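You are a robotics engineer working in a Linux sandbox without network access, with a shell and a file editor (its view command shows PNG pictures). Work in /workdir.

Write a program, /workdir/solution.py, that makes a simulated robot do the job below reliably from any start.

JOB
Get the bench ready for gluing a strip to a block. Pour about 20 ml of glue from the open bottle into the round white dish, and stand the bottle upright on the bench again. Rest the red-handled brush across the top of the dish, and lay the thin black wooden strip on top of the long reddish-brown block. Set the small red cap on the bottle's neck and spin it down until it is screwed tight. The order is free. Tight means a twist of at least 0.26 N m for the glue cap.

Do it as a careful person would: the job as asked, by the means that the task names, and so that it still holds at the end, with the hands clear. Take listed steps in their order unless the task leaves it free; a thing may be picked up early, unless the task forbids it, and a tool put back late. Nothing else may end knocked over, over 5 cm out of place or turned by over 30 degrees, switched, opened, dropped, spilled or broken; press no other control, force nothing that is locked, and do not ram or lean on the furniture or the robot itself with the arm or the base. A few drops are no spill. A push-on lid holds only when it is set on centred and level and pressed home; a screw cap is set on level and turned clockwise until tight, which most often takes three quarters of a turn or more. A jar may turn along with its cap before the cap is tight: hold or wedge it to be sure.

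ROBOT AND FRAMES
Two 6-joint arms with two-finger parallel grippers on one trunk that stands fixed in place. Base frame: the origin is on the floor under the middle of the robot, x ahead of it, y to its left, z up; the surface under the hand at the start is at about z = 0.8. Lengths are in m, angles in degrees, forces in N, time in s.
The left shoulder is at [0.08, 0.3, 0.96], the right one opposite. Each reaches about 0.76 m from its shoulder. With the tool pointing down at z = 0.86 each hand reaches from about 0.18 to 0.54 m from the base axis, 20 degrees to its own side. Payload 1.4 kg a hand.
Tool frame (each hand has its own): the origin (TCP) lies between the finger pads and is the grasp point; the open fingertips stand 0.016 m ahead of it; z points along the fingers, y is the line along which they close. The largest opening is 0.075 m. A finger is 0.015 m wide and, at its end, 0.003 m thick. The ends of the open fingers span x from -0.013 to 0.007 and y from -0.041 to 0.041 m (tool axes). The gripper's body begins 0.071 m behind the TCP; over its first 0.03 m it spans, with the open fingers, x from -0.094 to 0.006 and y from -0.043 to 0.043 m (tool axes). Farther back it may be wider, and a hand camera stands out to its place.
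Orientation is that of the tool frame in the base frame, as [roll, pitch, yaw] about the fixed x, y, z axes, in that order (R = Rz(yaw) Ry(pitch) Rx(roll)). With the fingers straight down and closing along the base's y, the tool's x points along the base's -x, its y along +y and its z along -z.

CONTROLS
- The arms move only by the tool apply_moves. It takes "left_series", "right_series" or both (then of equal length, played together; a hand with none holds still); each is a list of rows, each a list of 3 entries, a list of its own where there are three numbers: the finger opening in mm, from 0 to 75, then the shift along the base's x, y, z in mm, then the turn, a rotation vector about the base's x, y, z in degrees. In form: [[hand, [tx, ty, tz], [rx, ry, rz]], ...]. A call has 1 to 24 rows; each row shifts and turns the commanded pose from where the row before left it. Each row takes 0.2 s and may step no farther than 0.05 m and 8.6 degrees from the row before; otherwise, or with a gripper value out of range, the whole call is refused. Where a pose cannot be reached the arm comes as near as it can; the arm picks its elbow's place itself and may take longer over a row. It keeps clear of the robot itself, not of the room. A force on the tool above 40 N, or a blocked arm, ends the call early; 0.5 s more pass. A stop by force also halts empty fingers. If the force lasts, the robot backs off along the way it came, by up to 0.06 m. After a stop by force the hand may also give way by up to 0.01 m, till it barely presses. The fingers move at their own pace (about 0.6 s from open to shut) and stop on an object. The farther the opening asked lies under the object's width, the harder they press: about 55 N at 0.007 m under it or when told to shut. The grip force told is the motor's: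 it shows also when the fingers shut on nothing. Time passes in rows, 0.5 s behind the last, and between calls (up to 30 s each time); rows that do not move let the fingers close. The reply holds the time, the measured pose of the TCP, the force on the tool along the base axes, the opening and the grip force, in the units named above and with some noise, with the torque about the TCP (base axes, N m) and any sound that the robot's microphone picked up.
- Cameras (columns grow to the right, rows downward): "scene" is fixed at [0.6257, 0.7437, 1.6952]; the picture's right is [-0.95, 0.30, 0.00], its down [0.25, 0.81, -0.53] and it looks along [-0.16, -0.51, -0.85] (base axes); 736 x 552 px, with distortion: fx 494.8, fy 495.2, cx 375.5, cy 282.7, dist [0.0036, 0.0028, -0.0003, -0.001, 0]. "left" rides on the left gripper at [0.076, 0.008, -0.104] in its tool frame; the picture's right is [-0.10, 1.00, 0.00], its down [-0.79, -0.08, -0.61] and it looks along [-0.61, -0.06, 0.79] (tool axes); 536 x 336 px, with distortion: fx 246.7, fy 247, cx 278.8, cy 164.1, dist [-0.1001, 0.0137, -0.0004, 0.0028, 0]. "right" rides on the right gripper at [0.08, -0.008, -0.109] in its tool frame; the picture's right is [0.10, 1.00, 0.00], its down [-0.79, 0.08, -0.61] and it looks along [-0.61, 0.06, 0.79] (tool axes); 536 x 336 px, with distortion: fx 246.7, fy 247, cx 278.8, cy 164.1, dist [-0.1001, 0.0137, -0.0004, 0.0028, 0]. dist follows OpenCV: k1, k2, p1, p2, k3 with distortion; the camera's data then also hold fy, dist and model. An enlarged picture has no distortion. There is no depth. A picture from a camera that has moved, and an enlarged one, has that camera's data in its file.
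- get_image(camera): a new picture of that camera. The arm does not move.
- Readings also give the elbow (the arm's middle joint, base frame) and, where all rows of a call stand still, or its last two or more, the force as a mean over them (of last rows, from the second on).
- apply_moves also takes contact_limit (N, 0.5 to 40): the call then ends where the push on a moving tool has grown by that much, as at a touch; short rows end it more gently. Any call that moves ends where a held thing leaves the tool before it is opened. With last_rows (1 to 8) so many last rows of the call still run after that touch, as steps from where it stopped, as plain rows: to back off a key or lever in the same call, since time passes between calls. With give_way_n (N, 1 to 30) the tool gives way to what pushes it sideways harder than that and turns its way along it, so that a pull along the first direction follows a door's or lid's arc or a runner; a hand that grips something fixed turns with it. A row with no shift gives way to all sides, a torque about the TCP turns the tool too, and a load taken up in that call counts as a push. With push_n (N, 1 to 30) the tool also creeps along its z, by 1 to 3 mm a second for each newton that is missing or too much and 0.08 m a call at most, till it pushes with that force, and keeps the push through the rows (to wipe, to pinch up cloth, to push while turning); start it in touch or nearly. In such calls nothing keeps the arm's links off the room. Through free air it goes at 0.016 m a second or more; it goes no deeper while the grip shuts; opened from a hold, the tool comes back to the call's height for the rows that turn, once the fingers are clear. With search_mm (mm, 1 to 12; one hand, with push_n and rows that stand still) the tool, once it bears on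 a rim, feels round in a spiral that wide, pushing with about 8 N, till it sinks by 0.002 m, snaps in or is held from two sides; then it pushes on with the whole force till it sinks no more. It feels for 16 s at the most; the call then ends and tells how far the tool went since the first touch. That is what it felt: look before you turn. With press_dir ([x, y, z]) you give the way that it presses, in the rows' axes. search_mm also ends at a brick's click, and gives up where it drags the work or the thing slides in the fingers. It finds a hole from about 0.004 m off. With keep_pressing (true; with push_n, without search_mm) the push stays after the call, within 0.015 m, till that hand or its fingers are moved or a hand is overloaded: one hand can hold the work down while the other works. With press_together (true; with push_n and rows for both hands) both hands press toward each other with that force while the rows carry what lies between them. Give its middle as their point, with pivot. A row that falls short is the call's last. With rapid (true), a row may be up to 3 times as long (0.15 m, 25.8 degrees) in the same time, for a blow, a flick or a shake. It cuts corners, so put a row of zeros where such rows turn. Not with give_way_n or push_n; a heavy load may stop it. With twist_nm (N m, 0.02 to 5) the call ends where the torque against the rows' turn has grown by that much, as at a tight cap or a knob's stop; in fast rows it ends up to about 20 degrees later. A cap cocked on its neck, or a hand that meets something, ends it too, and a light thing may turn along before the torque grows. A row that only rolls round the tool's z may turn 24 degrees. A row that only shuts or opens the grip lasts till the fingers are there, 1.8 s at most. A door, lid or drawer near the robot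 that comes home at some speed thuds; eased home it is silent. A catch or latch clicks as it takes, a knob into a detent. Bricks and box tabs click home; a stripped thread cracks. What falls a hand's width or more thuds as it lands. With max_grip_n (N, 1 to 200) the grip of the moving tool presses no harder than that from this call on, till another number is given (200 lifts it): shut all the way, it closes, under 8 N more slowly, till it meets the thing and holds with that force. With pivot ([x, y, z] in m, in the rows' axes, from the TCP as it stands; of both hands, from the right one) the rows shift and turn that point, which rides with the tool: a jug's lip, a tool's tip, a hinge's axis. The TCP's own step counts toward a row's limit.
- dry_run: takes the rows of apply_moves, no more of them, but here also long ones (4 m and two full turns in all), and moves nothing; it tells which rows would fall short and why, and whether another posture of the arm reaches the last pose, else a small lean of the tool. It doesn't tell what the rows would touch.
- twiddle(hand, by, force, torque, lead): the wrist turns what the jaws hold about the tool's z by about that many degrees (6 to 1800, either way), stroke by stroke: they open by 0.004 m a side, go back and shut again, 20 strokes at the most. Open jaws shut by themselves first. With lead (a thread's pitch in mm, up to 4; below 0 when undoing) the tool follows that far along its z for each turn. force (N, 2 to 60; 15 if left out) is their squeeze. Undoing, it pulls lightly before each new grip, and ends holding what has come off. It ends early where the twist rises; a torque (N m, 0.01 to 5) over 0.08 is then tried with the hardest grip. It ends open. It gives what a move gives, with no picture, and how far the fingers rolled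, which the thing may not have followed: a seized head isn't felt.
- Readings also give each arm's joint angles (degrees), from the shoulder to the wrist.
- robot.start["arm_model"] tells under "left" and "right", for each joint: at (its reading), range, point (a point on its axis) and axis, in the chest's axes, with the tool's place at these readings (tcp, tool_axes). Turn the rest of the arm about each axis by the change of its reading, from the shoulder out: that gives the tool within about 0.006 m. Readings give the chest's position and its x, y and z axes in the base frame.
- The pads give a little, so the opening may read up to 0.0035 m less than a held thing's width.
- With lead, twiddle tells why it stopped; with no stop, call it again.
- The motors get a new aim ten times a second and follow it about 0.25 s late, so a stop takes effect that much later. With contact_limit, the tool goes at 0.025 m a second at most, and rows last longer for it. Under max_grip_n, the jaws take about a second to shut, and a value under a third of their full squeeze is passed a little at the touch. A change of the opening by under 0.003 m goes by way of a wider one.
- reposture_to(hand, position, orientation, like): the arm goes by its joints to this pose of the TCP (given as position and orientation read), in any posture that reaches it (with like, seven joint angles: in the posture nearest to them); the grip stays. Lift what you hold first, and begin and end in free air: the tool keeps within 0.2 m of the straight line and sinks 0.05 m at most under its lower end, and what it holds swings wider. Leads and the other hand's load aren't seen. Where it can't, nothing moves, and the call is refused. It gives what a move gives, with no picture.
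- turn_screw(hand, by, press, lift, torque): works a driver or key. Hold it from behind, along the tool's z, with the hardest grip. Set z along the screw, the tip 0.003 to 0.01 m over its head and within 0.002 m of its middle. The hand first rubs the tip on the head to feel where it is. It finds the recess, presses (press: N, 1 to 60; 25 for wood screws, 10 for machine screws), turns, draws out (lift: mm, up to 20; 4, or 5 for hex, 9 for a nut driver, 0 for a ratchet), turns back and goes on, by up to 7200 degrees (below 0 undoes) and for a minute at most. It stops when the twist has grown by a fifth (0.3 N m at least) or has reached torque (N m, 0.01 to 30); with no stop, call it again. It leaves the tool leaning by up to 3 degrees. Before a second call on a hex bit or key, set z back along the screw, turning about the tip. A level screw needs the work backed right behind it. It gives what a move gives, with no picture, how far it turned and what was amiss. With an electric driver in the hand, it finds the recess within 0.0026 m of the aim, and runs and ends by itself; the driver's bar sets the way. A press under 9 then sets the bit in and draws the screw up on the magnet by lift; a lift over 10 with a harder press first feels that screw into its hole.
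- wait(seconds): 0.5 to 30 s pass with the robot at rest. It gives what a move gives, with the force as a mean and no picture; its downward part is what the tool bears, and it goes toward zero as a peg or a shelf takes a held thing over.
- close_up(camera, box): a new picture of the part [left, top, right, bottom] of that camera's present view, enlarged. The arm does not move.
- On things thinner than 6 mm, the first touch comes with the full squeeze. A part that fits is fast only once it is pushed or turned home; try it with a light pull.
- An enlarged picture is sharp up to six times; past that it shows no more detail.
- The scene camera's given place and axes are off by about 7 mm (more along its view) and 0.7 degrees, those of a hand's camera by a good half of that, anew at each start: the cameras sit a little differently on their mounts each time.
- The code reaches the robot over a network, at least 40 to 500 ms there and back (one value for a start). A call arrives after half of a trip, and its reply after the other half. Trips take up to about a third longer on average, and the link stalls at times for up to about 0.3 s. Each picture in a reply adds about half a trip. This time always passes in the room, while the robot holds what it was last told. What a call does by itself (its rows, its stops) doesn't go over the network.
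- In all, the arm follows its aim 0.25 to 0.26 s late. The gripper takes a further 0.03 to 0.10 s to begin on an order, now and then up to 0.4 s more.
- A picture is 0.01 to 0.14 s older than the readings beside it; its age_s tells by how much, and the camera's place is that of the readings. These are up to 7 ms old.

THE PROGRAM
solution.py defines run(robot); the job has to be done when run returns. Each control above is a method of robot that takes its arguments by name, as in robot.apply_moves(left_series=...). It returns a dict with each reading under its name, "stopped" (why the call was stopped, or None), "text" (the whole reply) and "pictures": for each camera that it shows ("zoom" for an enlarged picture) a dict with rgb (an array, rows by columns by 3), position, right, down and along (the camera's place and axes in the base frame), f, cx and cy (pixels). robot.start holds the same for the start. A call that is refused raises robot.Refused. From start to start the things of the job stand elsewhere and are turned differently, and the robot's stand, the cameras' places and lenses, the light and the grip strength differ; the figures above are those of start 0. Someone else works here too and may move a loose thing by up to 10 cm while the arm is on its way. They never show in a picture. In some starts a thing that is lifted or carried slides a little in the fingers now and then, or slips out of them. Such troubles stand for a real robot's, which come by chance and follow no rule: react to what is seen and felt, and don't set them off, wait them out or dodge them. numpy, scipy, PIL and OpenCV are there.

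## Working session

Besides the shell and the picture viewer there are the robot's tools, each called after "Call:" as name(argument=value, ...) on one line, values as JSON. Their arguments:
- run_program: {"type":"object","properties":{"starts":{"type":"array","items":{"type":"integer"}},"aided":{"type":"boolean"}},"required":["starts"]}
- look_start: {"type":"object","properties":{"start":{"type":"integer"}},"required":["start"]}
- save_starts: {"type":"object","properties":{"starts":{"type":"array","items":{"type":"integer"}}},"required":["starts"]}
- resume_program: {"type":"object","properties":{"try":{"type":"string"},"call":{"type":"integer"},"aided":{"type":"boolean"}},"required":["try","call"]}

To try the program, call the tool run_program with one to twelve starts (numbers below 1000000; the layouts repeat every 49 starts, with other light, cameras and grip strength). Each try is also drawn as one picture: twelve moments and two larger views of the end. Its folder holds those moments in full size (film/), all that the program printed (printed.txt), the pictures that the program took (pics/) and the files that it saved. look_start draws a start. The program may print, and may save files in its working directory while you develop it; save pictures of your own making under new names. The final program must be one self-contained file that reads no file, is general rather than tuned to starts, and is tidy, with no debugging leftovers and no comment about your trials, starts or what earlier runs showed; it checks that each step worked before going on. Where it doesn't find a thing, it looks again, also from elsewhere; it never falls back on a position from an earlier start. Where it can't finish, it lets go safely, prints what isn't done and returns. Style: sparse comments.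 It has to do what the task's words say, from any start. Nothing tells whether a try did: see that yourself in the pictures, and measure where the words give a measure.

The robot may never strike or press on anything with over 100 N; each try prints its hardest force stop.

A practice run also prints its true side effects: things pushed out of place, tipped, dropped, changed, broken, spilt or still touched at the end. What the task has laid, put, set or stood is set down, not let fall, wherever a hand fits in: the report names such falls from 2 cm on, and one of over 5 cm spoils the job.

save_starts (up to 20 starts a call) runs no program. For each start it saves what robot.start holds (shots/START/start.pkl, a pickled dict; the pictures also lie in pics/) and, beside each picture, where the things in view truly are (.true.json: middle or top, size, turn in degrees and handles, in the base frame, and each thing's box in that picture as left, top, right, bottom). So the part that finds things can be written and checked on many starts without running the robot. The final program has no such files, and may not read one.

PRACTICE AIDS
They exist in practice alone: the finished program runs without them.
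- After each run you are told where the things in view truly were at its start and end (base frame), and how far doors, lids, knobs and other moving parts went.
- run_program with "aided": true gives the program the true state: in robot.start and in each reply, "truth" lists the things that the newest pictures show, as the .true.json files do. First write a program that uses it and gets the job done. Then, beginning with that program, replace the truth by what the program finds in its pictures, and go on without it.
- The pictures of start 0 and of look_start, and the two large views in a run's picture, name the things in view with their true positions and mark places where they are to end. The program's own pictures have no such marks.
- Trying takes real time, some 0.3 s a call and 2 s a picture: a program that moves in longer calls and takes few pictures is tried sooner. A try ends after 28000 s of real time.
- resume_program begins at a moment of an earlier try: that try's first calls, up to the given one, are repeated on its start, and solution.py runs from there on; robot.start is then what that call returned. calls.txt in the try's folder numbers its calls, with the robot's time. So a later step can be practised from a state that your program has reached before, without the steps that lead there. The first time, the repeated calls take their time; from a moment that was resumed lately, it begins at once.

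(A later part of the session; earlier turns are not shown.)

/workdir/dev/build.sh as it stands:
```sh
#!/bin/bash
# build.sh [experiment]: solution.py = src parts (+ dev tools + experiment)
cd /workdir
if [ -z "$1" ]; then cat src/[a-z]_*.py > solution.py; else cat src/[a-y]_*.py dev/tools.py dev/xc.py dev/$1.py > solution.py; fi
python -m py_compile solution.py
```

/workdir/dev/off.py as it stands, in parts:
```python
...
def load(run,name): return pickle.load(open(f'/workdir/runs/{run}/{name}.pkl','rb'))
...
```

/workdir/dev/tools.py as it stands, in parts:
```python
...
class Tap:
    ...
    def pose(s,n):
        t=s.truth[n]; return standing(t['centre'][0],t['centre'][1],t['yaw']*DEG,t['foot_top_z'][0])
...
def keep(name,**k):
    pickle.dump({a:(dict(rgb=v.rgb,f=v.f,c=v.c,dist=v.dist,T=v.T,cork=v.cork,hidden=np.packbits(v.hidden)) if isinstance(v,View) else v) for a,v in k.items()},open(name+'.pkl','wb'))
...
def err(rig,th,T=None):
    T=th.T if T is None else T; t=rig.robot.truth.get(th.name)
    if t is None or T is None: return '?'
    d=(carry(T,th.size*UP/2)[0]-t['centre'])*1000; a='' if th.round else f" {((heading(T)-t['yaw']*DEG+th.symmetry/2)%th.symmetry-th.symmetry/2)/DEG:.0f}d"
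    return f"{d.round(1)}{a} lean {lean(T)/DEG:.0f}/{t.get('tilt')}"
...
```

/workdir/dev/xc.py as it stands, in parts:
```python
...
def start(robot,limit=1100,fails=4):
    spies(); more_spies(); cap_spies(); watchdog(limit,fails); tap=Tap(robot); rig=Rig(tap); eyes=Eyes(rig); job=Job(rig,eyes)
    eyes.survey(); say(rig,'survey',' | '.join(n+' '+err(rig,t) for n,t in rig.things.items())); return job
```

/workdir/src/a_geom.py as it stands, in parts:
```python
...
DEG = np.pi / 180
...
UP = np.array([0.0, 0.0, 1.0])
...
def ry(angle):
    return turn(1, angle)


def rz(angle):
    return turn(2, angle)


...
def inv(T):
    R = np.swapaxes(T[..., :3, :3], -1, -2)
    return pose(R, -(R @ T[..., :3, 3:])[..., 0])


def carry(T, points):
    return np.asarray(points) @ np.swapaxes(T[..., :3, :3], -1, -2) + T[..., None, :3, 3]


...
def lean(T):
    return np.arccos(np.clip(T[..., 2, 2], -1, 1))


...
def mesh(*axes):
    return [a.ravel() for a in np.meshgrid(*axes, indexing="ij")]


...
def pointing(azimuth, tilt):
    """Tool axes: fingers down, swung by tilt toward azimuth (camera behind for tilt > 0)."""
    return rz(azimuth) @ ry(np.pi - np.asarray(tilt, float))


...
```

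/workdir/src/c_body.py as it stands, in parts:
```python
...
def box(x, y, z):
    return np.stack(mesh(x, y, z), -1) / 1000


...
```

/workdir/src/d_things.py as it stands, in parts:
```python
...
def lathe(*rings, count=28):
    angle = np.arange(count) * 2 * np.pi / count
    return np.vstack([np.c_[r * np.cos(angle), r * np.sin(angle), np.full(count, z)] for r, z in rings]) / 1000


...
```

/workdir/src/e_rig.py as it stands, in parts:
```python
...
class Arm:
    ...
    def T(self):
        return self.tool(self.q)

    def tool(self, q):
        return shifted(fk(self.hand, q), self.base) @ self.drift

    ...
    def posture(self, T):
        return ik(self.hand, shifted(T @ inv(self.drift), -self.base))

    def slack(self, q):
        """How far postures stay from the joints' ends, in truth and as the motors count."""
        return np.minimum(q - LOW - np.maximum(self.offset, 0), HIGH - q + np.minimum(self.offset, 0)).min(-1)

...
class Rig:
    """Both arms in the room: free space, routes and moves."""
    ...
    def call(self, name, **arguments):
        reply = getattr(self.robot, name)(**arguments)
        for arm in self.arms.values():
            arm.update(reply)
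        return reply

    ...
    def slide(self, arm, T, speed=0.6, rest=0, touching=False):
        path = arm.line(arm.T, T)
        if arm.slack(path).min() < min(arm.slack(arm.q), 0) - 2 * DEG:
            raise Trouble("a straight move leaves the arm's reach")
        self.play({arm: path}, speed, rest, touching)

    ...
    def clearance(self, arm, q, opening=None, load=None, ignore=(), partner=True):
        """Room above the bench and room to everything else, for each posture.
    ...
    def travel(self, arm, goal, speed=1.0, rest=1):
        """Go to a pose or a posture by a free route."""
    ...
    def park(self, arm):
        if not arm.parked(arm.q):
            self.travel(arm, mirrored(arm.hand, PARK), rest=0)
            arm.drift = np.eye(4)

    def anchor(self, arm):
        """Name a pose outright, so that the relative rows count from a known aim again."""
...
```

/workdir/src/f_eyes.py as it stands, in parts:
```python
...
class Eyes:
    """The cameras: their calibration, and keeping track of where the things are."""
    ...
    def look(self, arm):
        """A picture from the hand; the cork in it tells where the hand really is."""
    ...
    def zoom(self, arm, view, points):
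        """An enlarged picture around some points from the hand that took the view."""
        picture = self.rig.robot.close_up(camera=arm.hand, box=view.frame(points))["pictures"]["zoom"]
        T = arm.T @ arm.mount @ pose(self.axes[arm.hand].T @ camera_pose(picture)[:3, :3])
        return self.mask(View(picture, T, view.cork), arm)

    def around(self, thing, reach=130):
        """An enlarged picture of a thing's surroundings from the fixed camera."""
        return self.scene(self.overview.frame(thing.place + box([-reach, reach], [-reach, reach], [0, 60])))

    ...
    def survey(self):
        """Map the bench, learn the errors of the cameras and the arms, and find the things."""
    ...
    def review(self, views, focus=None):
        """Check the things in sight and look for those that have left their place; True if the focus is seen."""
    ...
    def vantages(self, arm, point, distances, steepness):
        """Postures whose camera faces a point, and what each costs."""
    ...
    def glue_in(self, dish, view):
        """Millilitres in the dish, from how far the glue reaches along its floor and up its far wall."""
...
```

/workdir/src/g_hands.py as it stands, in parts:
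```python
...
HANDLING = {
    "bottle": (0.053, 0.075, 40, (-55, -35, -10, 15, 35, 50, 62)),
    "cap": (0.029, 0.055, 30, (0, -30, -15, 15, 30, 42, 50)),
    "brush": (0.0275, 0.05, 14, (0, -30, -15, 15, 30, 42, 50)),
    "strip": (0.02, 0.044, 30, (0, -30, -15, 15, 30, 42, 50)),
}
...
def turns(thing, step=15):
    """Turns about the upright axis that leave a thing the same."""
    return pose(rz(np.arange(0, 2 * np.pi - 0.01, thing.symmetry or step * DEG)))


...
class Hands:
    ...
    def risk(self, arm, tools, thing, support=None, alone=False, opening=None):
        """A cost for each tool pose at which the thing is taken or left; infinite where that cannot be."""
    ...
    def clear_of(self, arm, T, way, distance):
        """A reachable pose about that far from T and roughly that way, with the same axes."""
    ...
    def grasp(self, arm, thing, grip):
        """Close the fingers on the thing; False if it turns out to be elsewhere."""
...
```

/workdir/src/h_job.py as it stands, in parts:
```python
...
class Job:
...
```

```bash
cd /workdir; sed -n 1455,1782p solution.py
```

```text
def turns(thing, step=15):
    """Turns about the upright axis that leave a thing the same."""
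    return pose(rz(np.arange(0, 2 * np.pi - 0.01, thing.symmetry or step * DEG)))


def drawn_back(T, distance):
    return T @ pose(p=(0, 0, -distance))


def pushed(thing, along, push):
    """The poses a long thing slides through while a finger pushes that far across it, that far from its middle."""
    gyration, poses = thing.size[0] ** 2 / 12, [np.tile(thing.T, (len(push), 1, 1))]
    for share in np.linspace(0, 1, 9)[1:]:
        x, y, _ = carry(inv(poses[-1]) @ thing.T, np.c_[along, share * push, 0 * push][:, None])[:, 0].T
        moved = y * gyration / (gyration + x ** 2) * (abs(x) < thing.size[0] / 2)
        poses.append(poses[-1] @ standing(0, moved, moved * x / gyration, 0))
    return np.array(poses)


class Hands:
    """Taking things up and setting them down, by way of other places on the bench where the reach demands it."""

    def __init__(self, rig, eyes):
        self.rig, self.eyes, self.arms = rig, eyes, list(rig.arms.values())
        self.whim = 0.0

    def risk(self, arm, tools, thing, support=None, alone=False, opening=None):
        """A cost for each tool pose at which the thing is taken or left; infinite where that cannot be."""
        shape, tools = tools.shape[:-2], tools.reshape(-1, 4, 4)
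        partner = False if alone else mirrored(self.rig.other(arm).hand, PARK)
        q, back, up = (arm.posture(T) for T in (tools, drawn_back(tools, 0.035), shifted(tools, 0.02 * UP)))
        spare = np.min([arm.slack(q), arm.slack(back) + 2 * DEG, arm.slack(up) + 2 * DEG], 0)
        cost, reachable = np.full(len(q), np.inf), np.nonzero(spare > 2 * DEG)[0]
        for k in np.array_split(reachable, len(reachable) // 300 + 1) if len(reachable) else []:
            floor, room = np.min([self.rig.clearance(arm, postures[k], opening or HANDLING[thing.name][1], (None, None),
                                                     (thing, support), partner) for postures in (q, back)], 0)
            strain = ramp(spare[k], 16 * DEG, 2 * DEG) ** 2 + 1.5 * ramp(room, 0.025, 0.003) ** 2
            cost[k] = np.where((floor > 0.003) & (room > 0.003), strain + 0.1 * (1 + tools[k, 2, 2]), np.inf)
        return (cost + self.whim * self.rig.random.random(len(cost))).reshape(shape)

    def room(self, thing, poses, support=None):
        """How far the thing would be from the other things at each pose."""
        skin = carry(poses, thing.skin[::len(thing.skin) // 60 + 1])
        others = [other for other in self.rig.things.values() if other.T is not None and other not in (thing, support)]
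        return np.min([other.distance(skin.reshape(-1, 3)).reshape(len(poses), -1).min(1) for other in others], 0)

    def spots(self, thing):
        """Free places on the bench within both arms' workplace."""
        low, high, step = self.rig.low + 0.045, self.rig.high - 0.07, 0.035 if thing.round else 0.05
        poses = standing(*mesh(np.arange(max(low[0], 0.27), min(high[0], 0.62), step),
                               np.arange(max(low[1], -0.32), 0.37, step),
                               [0] if thing.round else np.arange(0, thing.symmetry - 0.01, 30 * DEG)))
        poses = np.concatenate([poses, standing(*thing.place[:2], heading(thing.T))[None]])
        on_bench = carry(poses, thing.skin)[..., 0].min(1) > self.rig.low[0] + 0.005
        return poses[on_bench & (self.room(thing, poses) > 0.025)]

    def plan(self, thing, finish, rolls=None):
        """The best first grip, given what it costs to finish with each arm and tilt, and the wrists' rolls for that.

        Returns the arm, the grip, and the places with their costs at which to leave the thing for
        another grip (None if this grip can finish). The arm is None if no grip reaches the thing.
        """
        def tables(poses, step):
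            tools = poses[:, None, None] @ turns(thing, step)[:, None] @ grips(thing)
            costs = np.array([self.risk(arm, tools, thing) for arm in self.arms]) + 2.5 * off_middle(grips(thing))
            last = costs + finish[:, None, None]
            for k, roll in enumerate(rolls or []):
                last[k] += 2 * ramp(abs(self.arms[k].posture(tools)[..., 5] - roll), 70 * DEG, 130 * DEG)
            return costs, last

        def choice(costs):
            a, _, k, t = np.unravel_index(np.argmin(costs), costs.shape)
            return self.arms[a], turns(thing, 5)[k] @ grips(thing)[t]

        here, direct = tables(thing.T[None], 5)
        if direct.min() < RELAY + 0.1 + finish.min():
            return *choice(direct), None
        spots = self.spots(thing)
        spots = spots[np.linalg.norm(spots[:, :3, 3] - thing.place, axis=1) > (0.03 if thing.round else 0)]
        way = 0.3 * np.linalg.norm(spots[:, :3, 3] - thing.place, axis=1)
        costs, last = tables(spots, 15)
        costs, lying = costs.min(2) + way[:, None], last.min((0, 2, 3))
        onward = (costs + lying[:, None]).min(1) + RELAY
        lying = np.minimum(lying, (costs + onward[:, None]).min((0, 2)))
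        onward = (costs + lying[:, None]).min(1) + RELAY
        indirect = here + onward[:, None, None]
        if min(direct.min(), indirect.min()) == np.inf:
            if onward.min() < np.inf and not thing.round:
                return None, None, None
            raise Trouble(f"no way to take the {thing.name} where it is needed")
        if direct.min() <= indirect.min():
            return *choice(direct), None
        return *choice(indirect), (spots, lying + way)

    def fetch(self, thing, finish, rolls=None):
        """Take the thing up in a grip that can finish, after shifting it if need be; returns the arm."""
        for _ in range(8):
            self.eyes.hunt(thing)
            arm, grip, relay = self.plan(thing, finish, rolls)
            if arm is None:
                self.rake(thing)
                continue
            self.rig.park(self.rig.other(arm))
            if self.grasp(arm, thing, grip):
                self.lift(arm)
                if relay is None:
                    return arm
                self.put(arm, lambda: relay)
        raise Trouble(f"the {thing.name} could not be brought within reach")

    def rake(self, thing):
        """Slide a flat thing that no grip reaches to a better place with the shut fingers."""
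        rig, planned, options = self.rig, thing.T, []
        along, push = mesh(np.array([-0.32, -0.18, 0, 0.18, 0.32]) * thing.size[0],
                           [-0.08, -0.05, -0.03, 0.03, 0.05, 0.08])
        passed = pushed(thing, along, push)
        room = self.room(thing, passed.reshape(-1, 4, 4)).reshape(len(passed), -1)
        free = (room > np.minimum(room[0] - 0.002, 0.006)).all(0)
        free &= (passed[-1, :, :2, 3] > rig.low + 0.04).all(1)
        tools = passed[-1, :, None, None] @ turns(thing)[:, None] @ grips(thing)
        after = np.min([self.risk(arm, tools, thing).min((1, 2)) for arm in self.arms], 0)
        azimuth, tilt, roll = mesh(np.arange(0, 360, 15) * DEG, np.array([0, 25, 40, 48, 55]) * DEG,
                                   np.arange(-80, 81, 40) * DEG)
        R = pointing(azimuth, tilt) @ rz(roll)
        tips = R @ box([-7, 7], [-4, 4], [16]).T
        shut = pose(R, 0.002 * UP - tips[np.arange(len(R)), :, np.argmin(tips[:, 2], 1)])
        way = np.sign(push)[:, None, None] * thing.T[:3, 1]
        touches = shifted(shut, (thing.place + along[:, None] * thing.T[:3, 0])[:, None] - way * thing.size[1] / 2)
        starts = shifted(touches, -way * (0.004 + thing.size[2] * np.maximum(1, 1.45 * np.tan(tilt)))[:, None])
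        ends = shifted(touches, way * abs(push)[:, None, None])
        for arm in self.arms:
            distance, now = (np.linalg.norm(T[..., :3, 3] - arm_base(arm.hand), axis=-1) for T in (passed[-1], thing.T))
            nearness = np.where(free & (distance < max(now, 0.58)), np.minimum(after, 30 * distance), np.inf)
            costs = self.risk(arm, starts, None, opening=0.002) + self.risk(arm, ends, thing, opening=0.002)
            costs += 0.2 * abs(roll) + (nearness + 3 * abs(push))[:, None]
            k = np.unravel_index(np.argmin(costs), costs.shape)
            options.append((costs[k], arm, starts[k], ends[k], passed[-1, k[0]]))
        cost, arm, start, end, result = min(options, key=lambda option: option[0])
        if cost == np.inf:
            raise Trouble(f"the {thing.name} is out of reach")
        rig.park(rig.other(arm))
        rig.fingers(arm, 0.002)
        rig.travel(arm, self.clear_of(arm, start, UP, 0.04), rest=2)
        if self.eyes.review([self.eyes.look(arm)], thing) and gap(planned, thing.T)[0] < 0.01:
            rig.slide(arm, start, 0.25, rest=1)
            rig.settle(arm, start, tries=2)
            rig.slide(arm, end, 0.2, touching=True)
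            thing.T, thing.lost = result, True
            rig.slide(arm, self.clear_of(arm, arm.T, UP, 0.07), 0.4, rest=2)
            self.eyes.seek(thing, [self.eyes.look(arm), self.eyes.around(thing)], 0.12)

    def clear_of(self, arm, T, way, distance):
        """A reachable pose about that far from T and roughly that way, with the same axes."""
        inward = unit((arm_base(arm.hand) - T[:3, 3]) * [1, 1, 0])
        ways = unit(np.array([way, way + 0.4 * inward, way + UP, way + inward, way - 0.4 * inward, way + 2 * inward]))
        poses = shifted(T, (np.array([1, 0.75, 0.5, 0.3])[:, None, None] * distance * ways).reshape(-1, 3))
        q = arm.posture(poses)
        room = self.rig.clearance(arm, q)[1]
        good = (arm.slack(q) > 2 * DEG) & (room > min(0.012, room.max() - 0.001))
        return poses[np.argmax(good)]

    def overhang(self, thing):
        """For a strip along the bench's front edge, a roll that lets the outer finger reach lower and touch first."""
        inward = thing.T[0, 1]
        if thing.name != "strip" or thing.place[0] > self.rig.low[0] + 0.012 or abs(inward) < 0.85 or thing.support:
            return np.eye(4)
        return pose(rx(np.sign(inward) * 14 * DEG), [0, np.sign(inward) * 0.002, -0.0022])

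    def grasp(self, arm, thing, grip):
        """Close the fingers on the thing; False if it turns out to be elsewhere."""
        rig, eyes, planned, roll = self.rig, self.eyes, thing.T, self.overhang(thing)
        grip = roll @ grip
        width, opening, squeeze, _ = HANDLING[thing.name]
        rig.fingers(arm, opening)
        T = thing.T @ grip
        rig.travel(arm, self.clear_of(arm, T, unit(UP - T[:3, 2]), 0.1), rest=2)
        for back in (0.06 if thing.name == "bottle" else 0.035, 0.02, 0):
            if not eyes.review([eyes.look(arm)], thing):
                thing.lost = True
            moved, turned = gap(planned, thing.T)
            if thing.lost or moved > 0.012 or turned > 8 * DEG:
                rig.slide(arm, self.clear_of(arm, arm.T, -arm.T[:3, 2], 0.04))
                return False
            T = drawn_back(thing.T @ grip, back)
            if back > 0.03:
                rig.travel(arm, self.clear_of(arm, thing.T @ grip, -T[:3, 2], back), 0.6, rest=2)
            else:
                rig.slide(arm, T, 0.35, rest=2 if back else 1)
        rig.settle(arm, T, 0.0012, 3)
        rig.fingers(arm, 0, max_grip_n=45 if off_middle(grip) else squeeze)
        if not width - 0.006 < arm.width < width + 0.003:
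            thing.lost = True
            self.release(arm, opening)
            raise Trouble(f"the fingers did not close on the {thing.name}")
        view = eyes.look(arm)
        thing.T = shifted(thing.T, arm.T[:3, 1] * [1, 1, 0] * -carry(inv(arm.T) @ thing.T, grip[:3, 3])[0, 1])
        eyes.review([view], thing)
        arm.held, arm.hold, thing.support = thing, inv(arm.T) @ thing.T @ roll, None
        arm.first_hold = arm.hold
        arm.hold_bias = inv(arm.hold) @ eyes.in_hand(arm, view, arm.hold)[0]
        return True

    def examine(self, arm, focus=None):
        """Check the grip and the things around; True if the focus is in sight."""
        view = self.eyes.look(arm)
        if arm.width < HANDLING[arm.held.name][0] - 0.007:
            raise Trouble(f"the {arm.held.name} has slipped out")
        seen, edged = self.eyes.in_hand(arm, view, arm.hold @ arm.hold_bias)
        if edged > 0.45:
            arm.hold = seen @ inv(arm.hold_bias)
            arm.follow()
        return self.eyes.review([view], focus)

    def check_grip(self, arm):
        self.examine(arm)
        if gap(arm.hold, arm.first_hold)[0] > 0.012:
            raise Trouble(f"the {arm.held.name} has slid in the fingers")

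    def lift(self, arm):
        T = self.clear_of(arm, arm.T, UP, 0.03)
        self.rig.slide(arm, T, 0.25, rest=1)
        self.rig.settle(arm, T, 0.005, 2)
        self.check_grip(arm)

    def landing(self, arm, poses, costs, support):
        """The best of some poses for the held thing; on the bench it may lean a little if it must."""
        thing = arm.held
        poses, costs = poses[np.argsort(costs)[:400]], np.sort(costs)[:400]
        costs = costs + np.where(self.room(thing, poses, support) > 0.008, 0, np.inf)
        for give in (0,) if support else (0, 4, -4, 8, -8):
            tools = poses[:, None] @ turns(thing, 10) @ inv(arm.hold) @ pose(ry(give * DEG))
            swing = abs(arm.posture(tools) - arm.q).max(-1)
            total = costs[:, None] + self.risk(arm, tools, thing, support) + 0.1 * swing
            total += 2 * ramp(swing, 100 * DEG, 140 * DEG) * (thing.name == "bottle")
            if total.min() < np.inf:
                return tools[np.unravel_index(np.argmin(total), total.shape)] @ arm.hold
        raise Trouble(f"no place within reach for the {thing.name}")

    def bring(self, arm, goals, support=None):
        """Carry the held thing to just above the best of goals(), which gives poses and their costs; returns that."""
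        rig, thing = self.rig, arm.held
        for _ in range(4):
            goal = self.landing(arm, *goals(), support)
            before = support and support.T
            rig.travel(arm, self.clear_of(arm, goal @ inv(arm.hold), UP, 0.025),
                       0.45 if thing.name == "bottle" else 0.7, rest=2)
            if not self.examine(arm, support) and support:
                self.eyes.review([self.eyes.around(support)], support)
            if support and support.lost:
                raise Trouble(f"the {support.name} is gone")
            if support:
                if gap(before, support.T)[0] > 0.015 or gap(before, support.T)[1] > 10 * DEG:
                    continue
                goal = support.T @ inv(before) @ goal
            if self.room(thing, goal[None], support)[0] > 0.004 and arm.slack(arm.posture(goal @ inv(arm.hold))) > 0:
                return goal
        raise Trouble(f"the {thing.name} could not be set down")

    def put(self, arm, goals, support=None):
        """Set the held thing down and let go."""
        self.lower(arm, self.bring(arm, goals, support) @ inv(arm.hold))
        arm.held.support = support
        self.release(arm)

    def lower(self, arm, T):
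        """Come down to a pose, and on until the load rests."""
        above = shifted(T, 0.006 * UP)
        self.rig.slide(arm, above, 0.25, rest=1)
        self.rig.settle(arm, above, 0.002, 2)
        for depth in (0.003, 0.006, 0.01, 0.014):
            height = arm.T[2, 3]
            self.rig.slide(arm, shifted(T, -depth * UP), 0.12, rest=1, touching=True)
            if arm.T[2, 3] > T[2, 3] - depth + 0.0025 or height - arm.T[2, 3] < 0.0008:
                break

    def release(self, arm, opening=None):
        """Open the fingers and draw back."""
        thing, T = arm.held, arm.T
        if thing:
            opening = HANDLING[thing.name][1]
            self.rig.slide(arm, shifted(T, (0.001 if thing.support else -0.002) * UP), 0.3, touching=True)
            thing.T = standing(*thing.place[:2], heading(thing.T), thing.level)
        arm.held = None
        self.rig.fingers(arm, opening)
        self.rig.slide(arm, self.clear_of(arm, T, -T[:3, 2], 0.06 if opening > 0.07 else 0.045), 0.35, rest=2)
        self.eyes.review([self.eyes.look(arm)], thing)

    def lay(self, thing, support, goals):
        """Move a thing onto a support, to one of goals()."""
        if support:
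            self.eyes.hunt(support)
        poses, costs = goals()
        costs = costs + np.where(self.room(thing, poses, support) > 0.008, 0, np.inf)
        tools = poses[:, None, None] @ turns(thing)[:, None] @ grips(thing)
        finish = np.array([(self.risk(arm, tools, thing, support).min(1) + costs[:, None]).min(0) for arm in self.arms])
        self.put(self.fetch(thing, finish), goals, support)

    def let_go(self, arm):
        """Set down whatever the hand still holds, and take it out of the way."""
        thing = arm.held
        if thing and arm.width < HANDLING[thing.name][0] - 0.007:
            arm.held, thing.lost = None, True
            thing.T = standing(*thing.place[:2], heading(thing.T))
            self.eyes.seek(thing, [self.eyes.look(arm), self.eyes.around(thing)], 0.16)
        if arm.held and thing.place[2] > BENCH + 0.004:
            spots = self.spots(thing)
            self.put(arm, lambda: (spots, 3 * np.linalg.norm(spots[:, :3, 3] - thing.place, axis=1)))
        elif arm.held:
            self.release(arm)
        elif arm.opening == 0:
            self.release(arm, 0.05 if arm.width > 0.004 else 0.002)
        self.rig.park(arm)
        self.rig.anchor(arm)


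# ---------------------------------------------------------------- the job

TILTS = np.array([65, 78, 88, 100]) * DEG
# Penalty, aim short of the dish's middle, first tilt, search step, distances to watch from: at ease, and stretched.
POURING = ((0, 0, 50 * DEG, 8 * DEG, (0.24, 0.3, 0.38)), (1, 0.008, 62 * DEG, 4 * DEG, (0.3, 0.38, 0.46)))
WANTED, ENOUGH, AFTERFLOW = 20, 17, 1.7
STROKE = 60 * DEG
TIGHT = 0.42
TRIES = 6
WRENCH = pose(pointing(0, 65 * DEG), [0, 0, 0.014])
```

Call:
save_starts(starts=[30079,30080,30064])

```text
shots/30079: start.pkl, pics/000_scene.true.json, pics/000_right.true.json, pics/000_left.true.json
shots/30080: start.pkl, pics/000_scene.true.json, pics/000_right.true.json, pics/000_left.true.json
shots/30064: start.pkl, pics/000_scene.true.json, pics/000_right.true.json, pics/000_left.true.json
```

```bash
cd /workdir/dev; cat > x28.py <<'E'
def run(robot):
    S=int(open('/workdir/dev/which.txt').read())
    tap=Tap(robot); tap.start=pickle.load(open(f'/workdir/shots/{S}/start.pkl','rb')); rig=Rig(tap); eyes=Eyes(rig); job=Job(rig,eyes); H=job.hands; d=job.dish
    rig.call('wait',seconds=.5)
    print([(a.hand,a.width,a.T[:3,3]) for a in rig.arms.values()])
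    for a in rig.arms.values(): rig.anchor(a)
    eyes.survey(); print(' | '.join(n+' '+err(rig,t) for n,t in rig.things.items()))
    for a in rig.arms.values(): rig.park(a)
    for a in rig.arms.values():
        for steep in (42,62):
            q,c=eyes.vantages(a,d.place+.02*UP,[.24,.3],(steep,))
            if not len(q): continue
            rig.travel(a,q[np.argmin(c)],rest=2); v=eyes.look(a); eyes.review([v],d); z=eyes.zoom(a,v,carry(d.T,lathe((40,0),(40,35))))
            keep(f'g_{a.hand}_{steep}',z=z,d=d.T); print(a.hand,steep,round(eyes.glue_in(d,z),1))
        rig.park(a)
    HANDLING['dish']=(0.069,0.075,25,(55,))
    G=np.array([pose(pointing(0,t*DEG),[0,0,.024]) for t in (40,48,55,62)])
    tools=d.T@turns(d,5)[:,None]@G
    costs=np.array([H.risk(a,tools,d) for a in H.arms])
    costs=costs+[1.5,.7,.2,0]
    a,k,t=np.unravel_index(np.argmin(costs),costs.shape); arm=H.arms[a]; print(arm.hand,costs.min(),t)
    print(H.grasp(arm,d,turns(d,5)[k]@G[t]),arm.width)
    rig.slide(arm,H.clear_of(arm,arm.T,UP,.08),.3,rest=1)
    az,tilt,roll=mesh(np.arange(0,360,10)*DEG,[100*DEG,112*DEG,125*DEG],np.arange(0,360,10)*DEG)
    best=None
    for p in box([400,500,600],[-300,-150,0,150,300],[900,960]):
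        q=arm.posture(pose(rz(az)@ry(tilt)@rz(roll),np.array(p))@inv(arm.hold)); q=q[arm.slack(q)>5*DEG]
        if not len(q): continue
        f,r=rig.clearance(arm,q); q=q[(f>.03)&(r>.02)]
        if len(q):
            c=abs(q-arm.q).max(1)*.3-lean(arm.tool(q)@arm.hold)*3+np.linalg.norm(p-d.place)
            if best is None or c.min()<best[0]: best=c.min(),q[np.argmin(c)]
    rig.travel(arm,best[1],.5,rest=2)
    for _ in range(3):
        rig.call('wait',seconds=20)
    v=eyes.look(arm); print(tap.truth['dish'])
    eyes.around(d)
E
echo 30079 > which.txt; ./build.sh x28; for s in 30079 30080 30064; do echo $s; grep -n -A18 " wait" ../runs/088_start$s/calls.txt | head -19 | awk '{printf "%s %s; ", $1,$4}'; echo; done
```

```text
30079
129:129 wait; 130-130 close_up; 131-131 apply_moves; 132-132 apply_moves; 133-133 apply_moves; 134-134 apply_moves; 135-135 apply_moves; 136-136 get_image; 137-137 apply_moves; 138-138 apply_moves; 139-139 apply_moves; 140-140 apply_moves; 141-141 apply_moves; 142-142 get_image; 143-143 apply_moves; 144-144 apply_moves; 145-145 get_image; 146-146 apply_moves; 147-147 get_image; 
30080
128:128 wait; 129-129 close_up; 130-130 apply_moves; 131-131 apply_moves; 132-132 apply_moves; 133-133 apply_moves; 134-134 apply_moves; 135-135 get_image; 136-136 apply_moves; 137-137 apply_moves; 138-138 apply_moves; 139-139 apply_moves; 140-140 apply_moves; 141-141 get_image; 142-142 apply_moves; 143-143 apply_moves; 144-144 apply_moves; 145-145 get_image; 146-146 apply_moves; 
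30064
99:99 wait; 100-100 close_up; 101-101 apply_moves; 102-102 apply_moves; 103-103 apply_moves; 104-104 apply_moves; 105-105 get_image; 106-106 apply_moves; 107-107 apply_moves; 108-108 apply_moves; 109-109 apply_moves; 110-110 apply_moves; 111-111 apply_moves; 112-112 get_image; 113-113 apply_moves; 114-114 apply_moves; 115-115 get_image; 116-116 apply_moves; 117-117 get_image; 
```

Call:
resume_program(try="088_start30079", call=142, aided=true)

```text
start 30079: the program ran to its end; ended at 371 s after 60 calls; force stops 0; side effects: glue dish tipped; spilled 17 ml or g; glue dish was pushed out of place; glue dish is still touched; something was spilt; picture: runs/090_start30079/film.png
truly, at the start (base frame, m): glue bottle middle [0.442, 0.295, 0.857], turned -144.0 degrees; glue dish middle [0.639, 0.212, 0.817], turned -80.0 degrees; cork-faced assembly bench top [0.59, 0.12, 0.8], turned -180.0 degrees; glue brush middle [0.377, 0.515, 0.808], turned -61.0 degrees; ebony strip middle [0.329, 0.089, 0.803], turned 51.0 degrees; mahogany block middle [0.529, -0.104, 0.809], turned -69.0 degrees; glue cap middle [0.47, 0.374, 0.812], turned -180.0 degrees
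truly, at the end (base frame, m): glue bottle middle [0.453, 0.095, 0.857], turned 155.0 degrees; glue dish middle [0.608, 0.272, 0.942], turned 153.0 degrees; glue brush middle [0.377, 0.515, 0.808], turned -61.0 degrees; ebony strip middle [0.512, -0.069, 0.821], turned 111.0 degrees; mahogany block middle [0.529, -0.104, 0.809], turned -69.0 degrees; felt buffing block middle [0.64, 0.394, 0.815], turned -180.0 degrees; glue cap middle [0.47, 0.374, 0.812], turned -180.0 degrees
[('left', 0.075, array([0.46, 0.13, 0.9 ])), ('right', 0.075, array([ 0.27, -0.36,  1.1 ]))]
bottle [-1.  4.  0.] lean 0/0 | dish [-1.   8.   0.5] lean 0/0 | block [0.4 5.3 0. ] 1d lean 0/0 | brush [-5.7 11.9  0. ] 1d lean 0/0 | cap [-2.2  7.4  0. ] lean 0/0 | strip ? | felt [-1.9  8.6  0. ] 0d lean 0/0
left 42 17.3
left 62 18.3
right 42 16.8
left 0.7330869393641142 1
True 0.0674
{'name': 'glue dish', 'centre': [0.608, 0.272, 0.942], 'size': [0.07, 0.068, 0.035], 'yaw': 153.0, 'tilt': 124, 'foot_top_z': [0.892, 0.992]}
```

```bash
cd /workdir/dev; echo 30064 > which.txt
```

```text
(no output)
```

Call:
resume_program(try="088_start30064", call=112, aided=true)

```text
start 30064: the program ran to its end; ended at 352 s after 62 calls; force stops 0; side effects: glue dish tipped; spilled 22 ml or g; glue dish was pushed out of place; glue dish is still touched; something was spilt; picture: runs/091_start30064/film.png
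truly, at the start (base frame, m): glue bottle middle [0.449, -0.017, 0.857], turned 98.0 degrees; glue dish middle [0.37, -0.118, 0.817], turned 125.0 degrees; cork-faced assembly bench top [0.59, 0.07, 0.8], turned -180.0 degrees; glue brush middle [0.517, 0.339, 0.808], turned 78.0 degrees; ebony strip middle [0.345, 0.011, 0.803], turned 21.0 degrees; mahogany block middle [0.374, -0.29, 0.809], turned 174.0 degrees; glue cap middle [0.423, 0.17, 0.812], turned -180.0 degrees; felt buffing block middle [0.593, 0.19, 0.815], turned -180.0 degrees
truly, at the end (base frame, m): glue bottle middle [0.49, -0.041, 0.857], turned 108.0 degrees; glue dish middle [0.413, 0.011, 0.94], turned 0.0 degrees; cork-faced assembly bench top [0.59, 0.07, 0.8], turned -180.0 degrees; glue brush middle [0.517, 0.339, 0.808], turned 78.0 degrees; ebony strip middle [0.373, -0.291, 0.821], turned -6.0 degrees; mahogany block middle [0.374, -0.29, 0.809], turned 174.0 degrees; felt buffing block middle [0.593, 0.19, 0.815], turned -180.0 degrees
[('left', 0.0751, array([0.5 , 0.01, 0.91])), ('right', 0.0438, array([ 0.25, -0.35,  1.08]))]
bottle [2.2 1.7 0. ] lean 0/0 | dish [ 2.7 -0.4  0.5] lean 0/0 | block [3.4 0.1 0. ] 0d lean 0/0 | brush [-0.  -3.7  0. ] 0d lean 0/0 | cap [ 1.5 -0.2  0. ] lean 0/0 | strip ? | felt [1.3 0.8 0. ] 0d lean 0/0
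left 42 20.5
left 62 20.5
right 42 19.9
right 62 18.9
left 0.7330869393641142 1
True 0.0684
{'name': 'glue dish', 'centre': [0.413, 0.011, 0.94], 'size': [0.07, 0.068, 0.035], 'yaw': 0.0, 'tilt': 122, 'foot_top_z': [0.89, 0.99]}
```

```bash
cd /workdir/dev; ./build.sh; cmp ../solution.py final_v4.py && echo "final v4 restored"; ls ../runs | tail -4; grep -n "open(\|pickle\|truth\|/workdir" ../solution.py; sed -n 1,22p ../solution.py
```

```text
final v4 restored
088_start30081
088_start30100
090_start30079
091_start30064
832:        """How far postures stay from the joints' ends, in truth and as the motors count."""
"""Pour glue into the dish, cap the bottle, lay the strip on the block and rest the brush on the dish.

The arms' readings are off by degrees, so the bench's cork is mapped first and every
hand picture is located on that map. Things are found by fitting their shapes to the pictures.
"""
import copy

import cv2
import numpy as np
from scipy.optimize import least_squares
from scipy.spatial.distance import cdist
from scipy.spatial.transform import Rotation

DEG = np.pi / 180
BENCH = 0.8
UP = np.array([0.0, 0.0, 1.0])


class Trouble(Exception):
    """A step could not be done as planned."""
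```

Call:
run_program(starts=[30037,30038,30039,30040,30041,30042,30043,30044,30045,30046,30047,30049], aided=false)

```text
start 30037: the program ran to its end; ended at 449 s after 288 calls; force stops 0; side effects: none; picture: runs/092_start30037/film.png
truly, at the start (base frame, m): glue bottle middle [0.593, 0.138, 0.857], turned 177.0 degrees; glue dish middle [0.521, 0.037, 0.817], turned 127.0 degrees; cork-faced assembly bench top [0.64, 0.07, 0.8], turned -180.0 degrees; glue brush middle [0.536, 0.54, 0.808], turned -64.0 degrees; ebony strip middle [0.518, 0.207, 0.803], turned -85.0 degrees; mahogany block middle [0.544, -0.076, 0.809], turned 1.0 degrees; glue cap middle [0.52, 0.323, 0.812], turned -180.0 degrees; felt buffing block middle [0.69, 0.343, 0.815], turned -180.0 degrees
truly, at the end (base frame, m): glue bottle middle [0.396, 0.104, 0.857], turned 144.0 degrees; glue dish middle [0.521, 0.037, 0.817], turned 127.0 degrees; cork-faced assembly bench top [0.64, 0.07, 0.8], turned -180.0 degrees; glue brush middle [0.525, 0.036, 0.842], turned 8.0 degrees; ebony strip middle [0.545, -0.079, 0.821], turned 0.0 degrees; mahogany block middle [0.544, -0.076, 0.809], turned 1.0 degrees; glue cap middle [0.396, 0.104, 0.906], turned -146.0 degrees

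start 30038: the program ran to its end; ended at 430 s after 285 calls; force stops 0; side effects: none; picture: runs/092_start30038/film.png
truly, at the start (base frame, m): glue bottle middle [0.423, 0.109, 0.857], turned 100.0 degrees; glue dish middle [0.639, -0.141, 0.817], turned -142.0 degrees; cork-faced assembly bench top [0.54, 0.07, 0.8], turned -180.0 degrees; glue brush middle [0.545, 0.365, 0.808], turned 62.0 degrees; ebony strip middle [0.388, -0.087, 0.803], turned 82.0 degrees; mahogany block middle [0.379, -0.267, 0.809], turned -96.0 degrees; glue cap middle [0.469, 0.17, 0.812], turned -180.0 degrees; felt buffing block middle [0.639, 0.19, 0.815], turned -180.0 degrees
truly, at the end (base frame, m): glue bottle middle [0.441, -0.005, 0.857], turned 89.0 degrees; glue dish middle [0.64, -0.141, 0.817], turned -141.0 degrees; cork-faced assembly bench top [0.54, 0.07, 0.8], turned -180.0 degrees; glue brush middle [0.646, -0.141, 0.842], turned -30.0 degrees; ebony strip middle [0.379, -0.27, 0.821], turned 84.0 degrees; mahogany block middle [0.379, -0.267, 0.809], turned -96.0 degrees; glue cap middle [0.441, -0.005, 0.906], turned -127.0 degrees

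start 30039: the program ran to its end; ended at 508 s after 305 calls; force stops 0; side effects: none; picture: runs/092_start30039/film.png
truly, at the start (base frame, m): glue bottle middle [0.692, 0.007, 0.857], turned 146.0 degrees; glue dish middle [0.483, -0.135, 0.817], turned -2.0 degrees; cork-faced assembly bench top [0.64, 0.22, 0.8], turned -180.0 degrees; glue brush middle [0.515, 0.365, 0.808], turned -128.0 degrees; ebony strip middle [0.434, -0.021, 0.803], turned 94.0 degrees; mahogany block middle [0.564, -0.375, 0.809], turned -178.0 degrees; glue cap middle [0.52, 0.137, 0.812], turned -180.0 degrees; felt buffing block middle [0.69, 0.157, 0.815], turned -180.0 degrees
truly, at the end (base frame, m): glue bottle middle [0.394, 0.066, 0.857], turned 100.0 degrees; glue dish middle [0.483, -0.135, 0.817], turned -2.0 degrees; cork-faced assembly bench top [0.64, 0.22, 0.8], turned -180.0 degrees; glue brush middle [0.487, -0.139, 0.842], turned 136.0 degrees; ebony strip middle [0.566, -0.375, 0.821], turned 2.0 degrees; mahogany block middle [0.564, -0.375, 0.809], turned -178.0 degrees; glue cap middle [0.394, 0.066, 0.906], turned -86.0 degrees
pour failed: a move was stopped: stopped in row 4 (left hand): the held thing left the tool; the commanded pose is now the measured one

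start 30040: the program ran to its end; ended at 626 s after 321 calls; force stops 0; side effects: none; picture: runs/092_start30040/film.png
truly, at the start (base frame, m): glue bottle middle [0.604, 0.005, 0.857], turned 163.0 degrees; glue dish middle [0.672, -0.119, 0.817], turned 133.0 degrees; cork-faced assembly bench top [0.49, 0.07, 0.8], turned -180.0 degrees; glue brush middle [0.56, 0.368, 0.808], turned -12.0 degrees; ebony strip middle [0.462, -0.06, 0.803], turned -101.0 degrees; mahogany block middle [0.407, -0.298, 0.809], turned -16.0 degrees; glue cap middle [0.525, 0.17, 0.812], turned -180.0 degrees; felt buffing block middle [0.695, 0.19, 0.815], turned -180.0 degrees
truly, at the end (base frame, m): glue bottle middle [0.483, -0.078, 0.857], turned 149.0 degrees; glue dish middle [0.672, -0.119, 0.817], turned 133.0 degrees; cork-faced assembly bench top [0.49, 0.07, 0.8], turned -180.0 degrees; glue brush middle [0.674, -0.118, 0.842], turned 9.0 degrees; ebony strip middle [0.406, -0.299, 0.821], turned 165.0 degrees; mahogany block middle [0.407, -0.298, 0.809], turned -16.0 degrees; glue cap middle [0.483, -0.078, 0.906], turned -126.0 degrees

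start 30041: the program ran to its end; ended at 503 s after 303 calls; force stops 0; side effects: none; picture: runs/092_start30041/film.png
truly, at the start (base frame, m): glue bottle middle [0.638, -0.136, 0.857], turned 100.0 degrees; glue dish middle [0.658, -0.221, 0.817], turned -179.0 degrees; cork-faced assembly bench top [0.59, 0.02, 0.8], turned -180.0 degrees; glue brush middle [0.521, 0.23, 0.808], turned -71.0 degrees; ebony strip middle [0.34, -0.231, 0.803], turned -107.0 degrees; mahogany block middle [0.499, -0.266, 0.809], turned -11.0 degrees; glue cap middle [0.47, -0.001, 0.812], turned -180.0 degrees; felt buffing block middle [0.64, 0.019, 0.815], turned -180.0 degrees
truly, at the end (base frame, m): glue bottle middle [0.347, -0.035, 0.857], turned 180.0 degrees; glue dish middle [0.658, -0.221, 0.817], turned -179.0 degrees; cork-faced assembly bench top [0.59, 0.02, 0.8], turned -180.0 degrees; glue brush middle [0.658, -0.218, 0.842], turned 169.0 degrees; ebony strip middle [0.499, -0.267, 0.821], turned 169.0 degrees; mahogany block middle [0.499, -0.266, 0.809], turned -11.0 degrees; glue cap middle [0.347, -0.035, 0.906], turned -77.0 degrees

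start 30042: the program ran to its end; ended at 477 s after 281 calls; force stops 0; side effects: none; picture: runs/092_start30042/film.png
truly, at the start (base frame, m): glue bottle middle [0.606, 0.102, 0.857], turned -17.0 degrees; glue dish middle [0.534, -0.16, 0.817], turned 3.0 degrees; cork-faced assembly bench top [0.54, 0.07, 0.8], turned -180.0 degrees; glue brush middle [0.382, 0.274, 0.808], turned 5.0 degrees; ebony strip middle [0.263, -0.071, 0.803], turned -97.0 degrees; mahogany block middle [0.362, -0.045, 0.809], turned -107.0 degrees; glue cap middle [0.42, 0.221, 0.812], turned -180.0 degrees; felt buffing block middle [0.59, 0.241, 0.815], turned -180.0 degrees
truly, at the end (base frame, m): glue bottle middle [0.473, -0.037, 0.857], turned -6.0 degrees; glue dish middle [0.534, -0.16, 0.817], turned 3.0 degrees; cork-faced assembly bench top [0.54, 0.07, 0.8], turned -180.0 degrees; glue brush middle [0.54, -0.154, 0.842], turned -22.0 degrees; ebony strip middle [0.362, -0.047, 0.821], turned -107.0 degrees; mahogany block middle [0.362, -0.045, 0.809], turned -107.0 degrees; glue cap middle [0.473, -0.037, 0.905], turned -69.0 degrees

start 30043: the program ran to its end; ended at 409 s after 252 calls; force stops 0; side effects: none; picture: runs/092_start30043/film.png
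truly, at the start (base frame, m): glue bottle middle [0.487, 0.248, 0.857], turned 90.0 degrees; glue dish middle [0.486, 0.071, 0.817], turned -46.0 degrees; cork-faced assembly bench top [0.54, 0.12, 0.8], turned -180.0 degrees; glue brush middle [0.308, 0.412, 0.808], turned 178.0 degrees; ebony strip middle [0.37, 0.146, 0.803], turned 112.0 degrees; mahogany block middle [0.277, -0.13, 0.809], turned 88.0 degrees; glue cap middle [0.42, 0.265, 0.812], turned -180.0 degrees; felt buffing block middle [0.59, 0.285, 0.815], turned -180.0 degrees
truly, at the end (base frame, m): glue bottle middle [0.337, 0.057, 0.857], turned 51.0 degrees; glue dish middle [0.486, 0.071, 0.817], turned -46.0 degrees; cork-faced assembly bench top [0.54, 0.12, 0.8], turned -180.0 degrees; glue brush middle [0.49, 0.074, 0.842], turned 48.0 degrees; ebony strip middle [0.277, -0.128, 0.821], turned 88.0 degrees; mahogany block middle [0.277, -0.13, 0.809], turned 88.0 degrees; glue cap middle [0.337, 0.057, 0.906], turned -153.0 degrees; felt buffing block middle [0.59, 0.285, 0.815], turned -180.0 degrees

start 30044: the program ran to its end; ended at 474 s after 300 calls; force stops 0; side effects: none; picture: runs/092_start30044/film.png
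truly, at the start (base frame, m): glue bottle middle [0.632, 0.107, 0.857], turned 101.0 degrees; glue dish middle [0.593, -0.211, 0.817], turned 95.0 degrees; cork-faced assembly bench top [0.54, 0.02, 0.8], turned -180.0 degrees; glue brush middle [0.52, 0.268, 0.808], turned 129.0 degrees; ebony strip middle [0.456, -0.081, 0.803], turned -126.0 degrees; mahogany block middle [0.437, -0.24, 0.809], turned -180.0 degrees; glue cap middle [0.551, 0.12, 0.812], turned -180.0 degrees; felt buffing block middle [0.721, 0.14, 0.815], turned -180.0 degrees
truly, at the end (base frame, m): glue bottle middle [0.473, -0.038, 0.857], turned 122.0 degrees; glue dish middle [0.593, -0.211, 0.817], turned 95.0 degrees; cork-faced assembly bench top [0.54, 0.02, 0.8], turned -180.0 degrees; glue brush middle [0.598, -0.216, 0.842], turned -48.0 degrees; ebony strip middle [0.436, -0.241, 0.821], turned 180.0 degrees; mahogany block middle [0.437, -0.24, 0.809], turned -180.0 degrees; glue cap middle [0.473, -0.038, 0.906], turned -113.0 degrees

start 30045: the program ran to its end; ended at 624 s after 314 calls; force stops 0; side effects: none; picture: runs/092_start30045/film.png
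truly, at the start (base frame, m): glue bottle middle [0.562, 0.164, 0.857], turned 100.0 degrees; glue dish middle [0.628, -0.135, 0.817], turned 102.0 degrees; cork-faced assembly bench top [0.59, 0.07, 0.8], turned -180.0 degrees; glue brush middle [0.534, 0.387, 0.808], turned -176.0 degrees; ebony strip middle [0.387, -0.01, 0.803], turned -79.0 degrees; mahogany block middle [0.594, -0.285, 0.809], turned -166.0 degrees; glue cap middle [0.47, 0.139, 0.812], turned -180.0 degrees; felt buffing block middle [0.64, 0.159, 0.815], turned -180.0 degrees
truly, at the end (base frame, m): glue bottle middle [0.452, -0.108, 0.857], turned 53.0 degrees; glue dish middle [0.628, -0.135, 0.817], turned 102.0 degrees; cork-faced assembly bench top [0.59, 0.07, 0.8], turned -180.0 degrees; glue brush middle [0.633, -0.135, 0.842], turned -168.0 degrees; ebony strip middle [0.591, -0.285, 0.821], turned -166.0 degrees; mahogany block middle [0.594, -0.285, 0.809], turned -166.0 degrees; glue cap middle [0.452, -0.108, 0.906], turned -134.0 degrees

start 30046: the program ran to its end; ended at 469 s after 299 calls; force stops 0; side effects: none; picture: runs/092_start30046/film.png
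truly, at the start (base frame, m): glue bottle middle [0.484, 0.147, 0.857], turned -99.0 degrees; glue dish middle [0.576, -0.02, 0.817], turned 13.0 degrees; cork-faced assembly bench top [0.54, 0.02, 0.8], turned -180.0 degrees; glue brush middle [0.5, 0.55, 0.808], turned 31.0 degrees; ebony strip middle [0.327, -0.019, 0.803], turned 26.0 degrees; mahogany block middle [0.332, -0.149, 0.809], turned -27.0 degrees; glue cap middle [0.42, 0.307, 0.812], turned -180.0 degrees; felt buffing block middle [0.59, 0.327, 0.815], turned -180.0 degrees
truly, at the end (base frame, m): glue bottle middle [0.436, 0.131, 0.857], turned -115.0 degrees; glue dish middle [0.576, -0.02, 0.817], turned 13.0 degrees; cork-faced assembly bench top [0.54, 0.02, 0.8], turned -180.0 degrees; glue brush middle [0.577, -0.016, 0.842], turned -64.0 degrees; ebony strip middle [0.334, -0.15, 0.821], turned -28.0 degrees; mahogany block middle [0.332, -0.149, 0.809], turned -27.0 degrees; glue cap middle [0.436, 0.131, 0.906], turned -117.0 degrees; felt buffing block middle [0.59, 0.327, 0.815], turned -180.0 degrees
pour failed: the bottle has slipped out

start 30047: the program ran to its end; ended at 614 s after 300 calls; force stops 0; side effects: none; picture: runs/092_start30047/film.png
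truly, at the start (base frame, m): glue bottle middle [0.483, 0.255, 0.857], turned 79.0 degrees; glue dish middle [0.63, 0.072, 0.817], turned -147.0 degrees; cork-faced assembly bench top [0.59, 0.07, 0.8], turned -180.0 degrees; glue brush middle [0.556, 0.514, 0.808], turned -106.0 degrees; ebony strip middle [0.506, 0.186, 0.803], turned 163.0 degrees; mahogany block middle [0.415, -0.108, 0.809], turned 83.0 degrees; glue cap middle [0.47, 0.365, 0.812], turned -180.0 degrees; felt buffing block middle [0.64, 0.385, 0.815], turned -180.0 degrees
truly, at the end (base frame, m): glue bottle middle [0.422, 0.167, 0.857], turned 94.0 degrees; glue dish middle [0.63, 0.072, 0.817], turned -146.0 degrees; cork-faced assembly bench top [0.59, 0.07, 0.8], turned -180.0 degrees; glue brush middle [0.633, 0.068, 0.842], turned 175.0 degrees; ebony strip middle [0.416, -0.105, 0.821], turned 83.0 degrees; mahogany block middle [0.415, -0.108, 0.809], turned 83.0 degrees; glue cap middle [0.422, 0.167, 0.906], turned -135.0 degrees
pour failed: a move was stopped: stopped in row 9 (left hand): the held thing left the tool; the commanded pose is now the measured one

start 30049: the program ran to its end; ended at 457 s after 273 calls; force stops 0; side effects: none; picture: runs/092_start30049/film.png
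truly, at the start (base frame, m): glue bottle middle [0.57, -0.144, 0.857], turned 36.0 degrees; glue dish middle [0.531, -0.312, 0.817], turned -25.0 degrees; cork-faced assembly bench top [0.54, 0.02, 0.8], turned -180.0 degrees; glue brush middle [0.298, 0.136, 0.808], turned -108.0 degrees; ebony strip middle [0.39, -0.24, 0.803], turned -135.0 degrees; mahogany block middle [0.359, -0.396, 0.809], turned -13.0 degrees; glue cap middle [0.42, -0.031, 0.812], turned -180.0 degrees; felt buffing block middle [0.59, -0.011, 0.815], turned -180.0 degrees
truly, at the end (base frame, m): glue bottle middle [0.369, -0.18, 0.857], turned 59.0 degrees; glue dish middle [0.531, -0.312, 0.817], turned -25.0 degrees; cork-faced assembly bench top [0.54, 0.02, 0.8], turned -180.0 degrees; glue brush middle [0.534, -0.311, 0.842], turned 128.0 degrees; ebony strip middle [0.359, -0.396, 0.821], turned 166.0 degrees; mahogany block middle [0.359, -0.396, 0.809], turned -13.0 degrees; glue cap middle [0.369, -0.18, 0.906], turned -123.0 degrees
```

```bash
cd /workdir/dev; timeout 500 python amounts.py 092; echo; cmp ../solution.py final_v4.py && echo same; python - <<'E'
import cv2,glob,numpy as np,os
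ims=[]
for d in sorted(glob.glob('/workdir/runs/092_start*')):
    im=cv2.imread(d+'/film.png')[600:1000,53:587]; im=cv2.resize(im,(400,300),interpolation=cv2.INTER_AREA)
    cv2.putText(im,d[-5:],(4,20),0,.7,(0,255,255),2); ims.append(im)
cv2.imwrite('/tmp/ends.png',np.vstack([np.hstack(ims[i:i+4]) for i in range(0,12,4)]))
E
```

```text
30037 16.2 ml 0.98; 30038 15.7 ml 0.98; 30039 17.8 ml 1.00; 30040 17.8 ml 0.99; 30041 19.4 ml 0.99; 30042 17.8 ml 1.00; 30043 16.2 ml 0.99; 30044 17.3 ml 1.00; 30045 17.3 ml 1.00; 30046 19.9 ml 1.00; 30047 18.9 ml 1.00; 30049 16.2 ml 1.00; 
same
```

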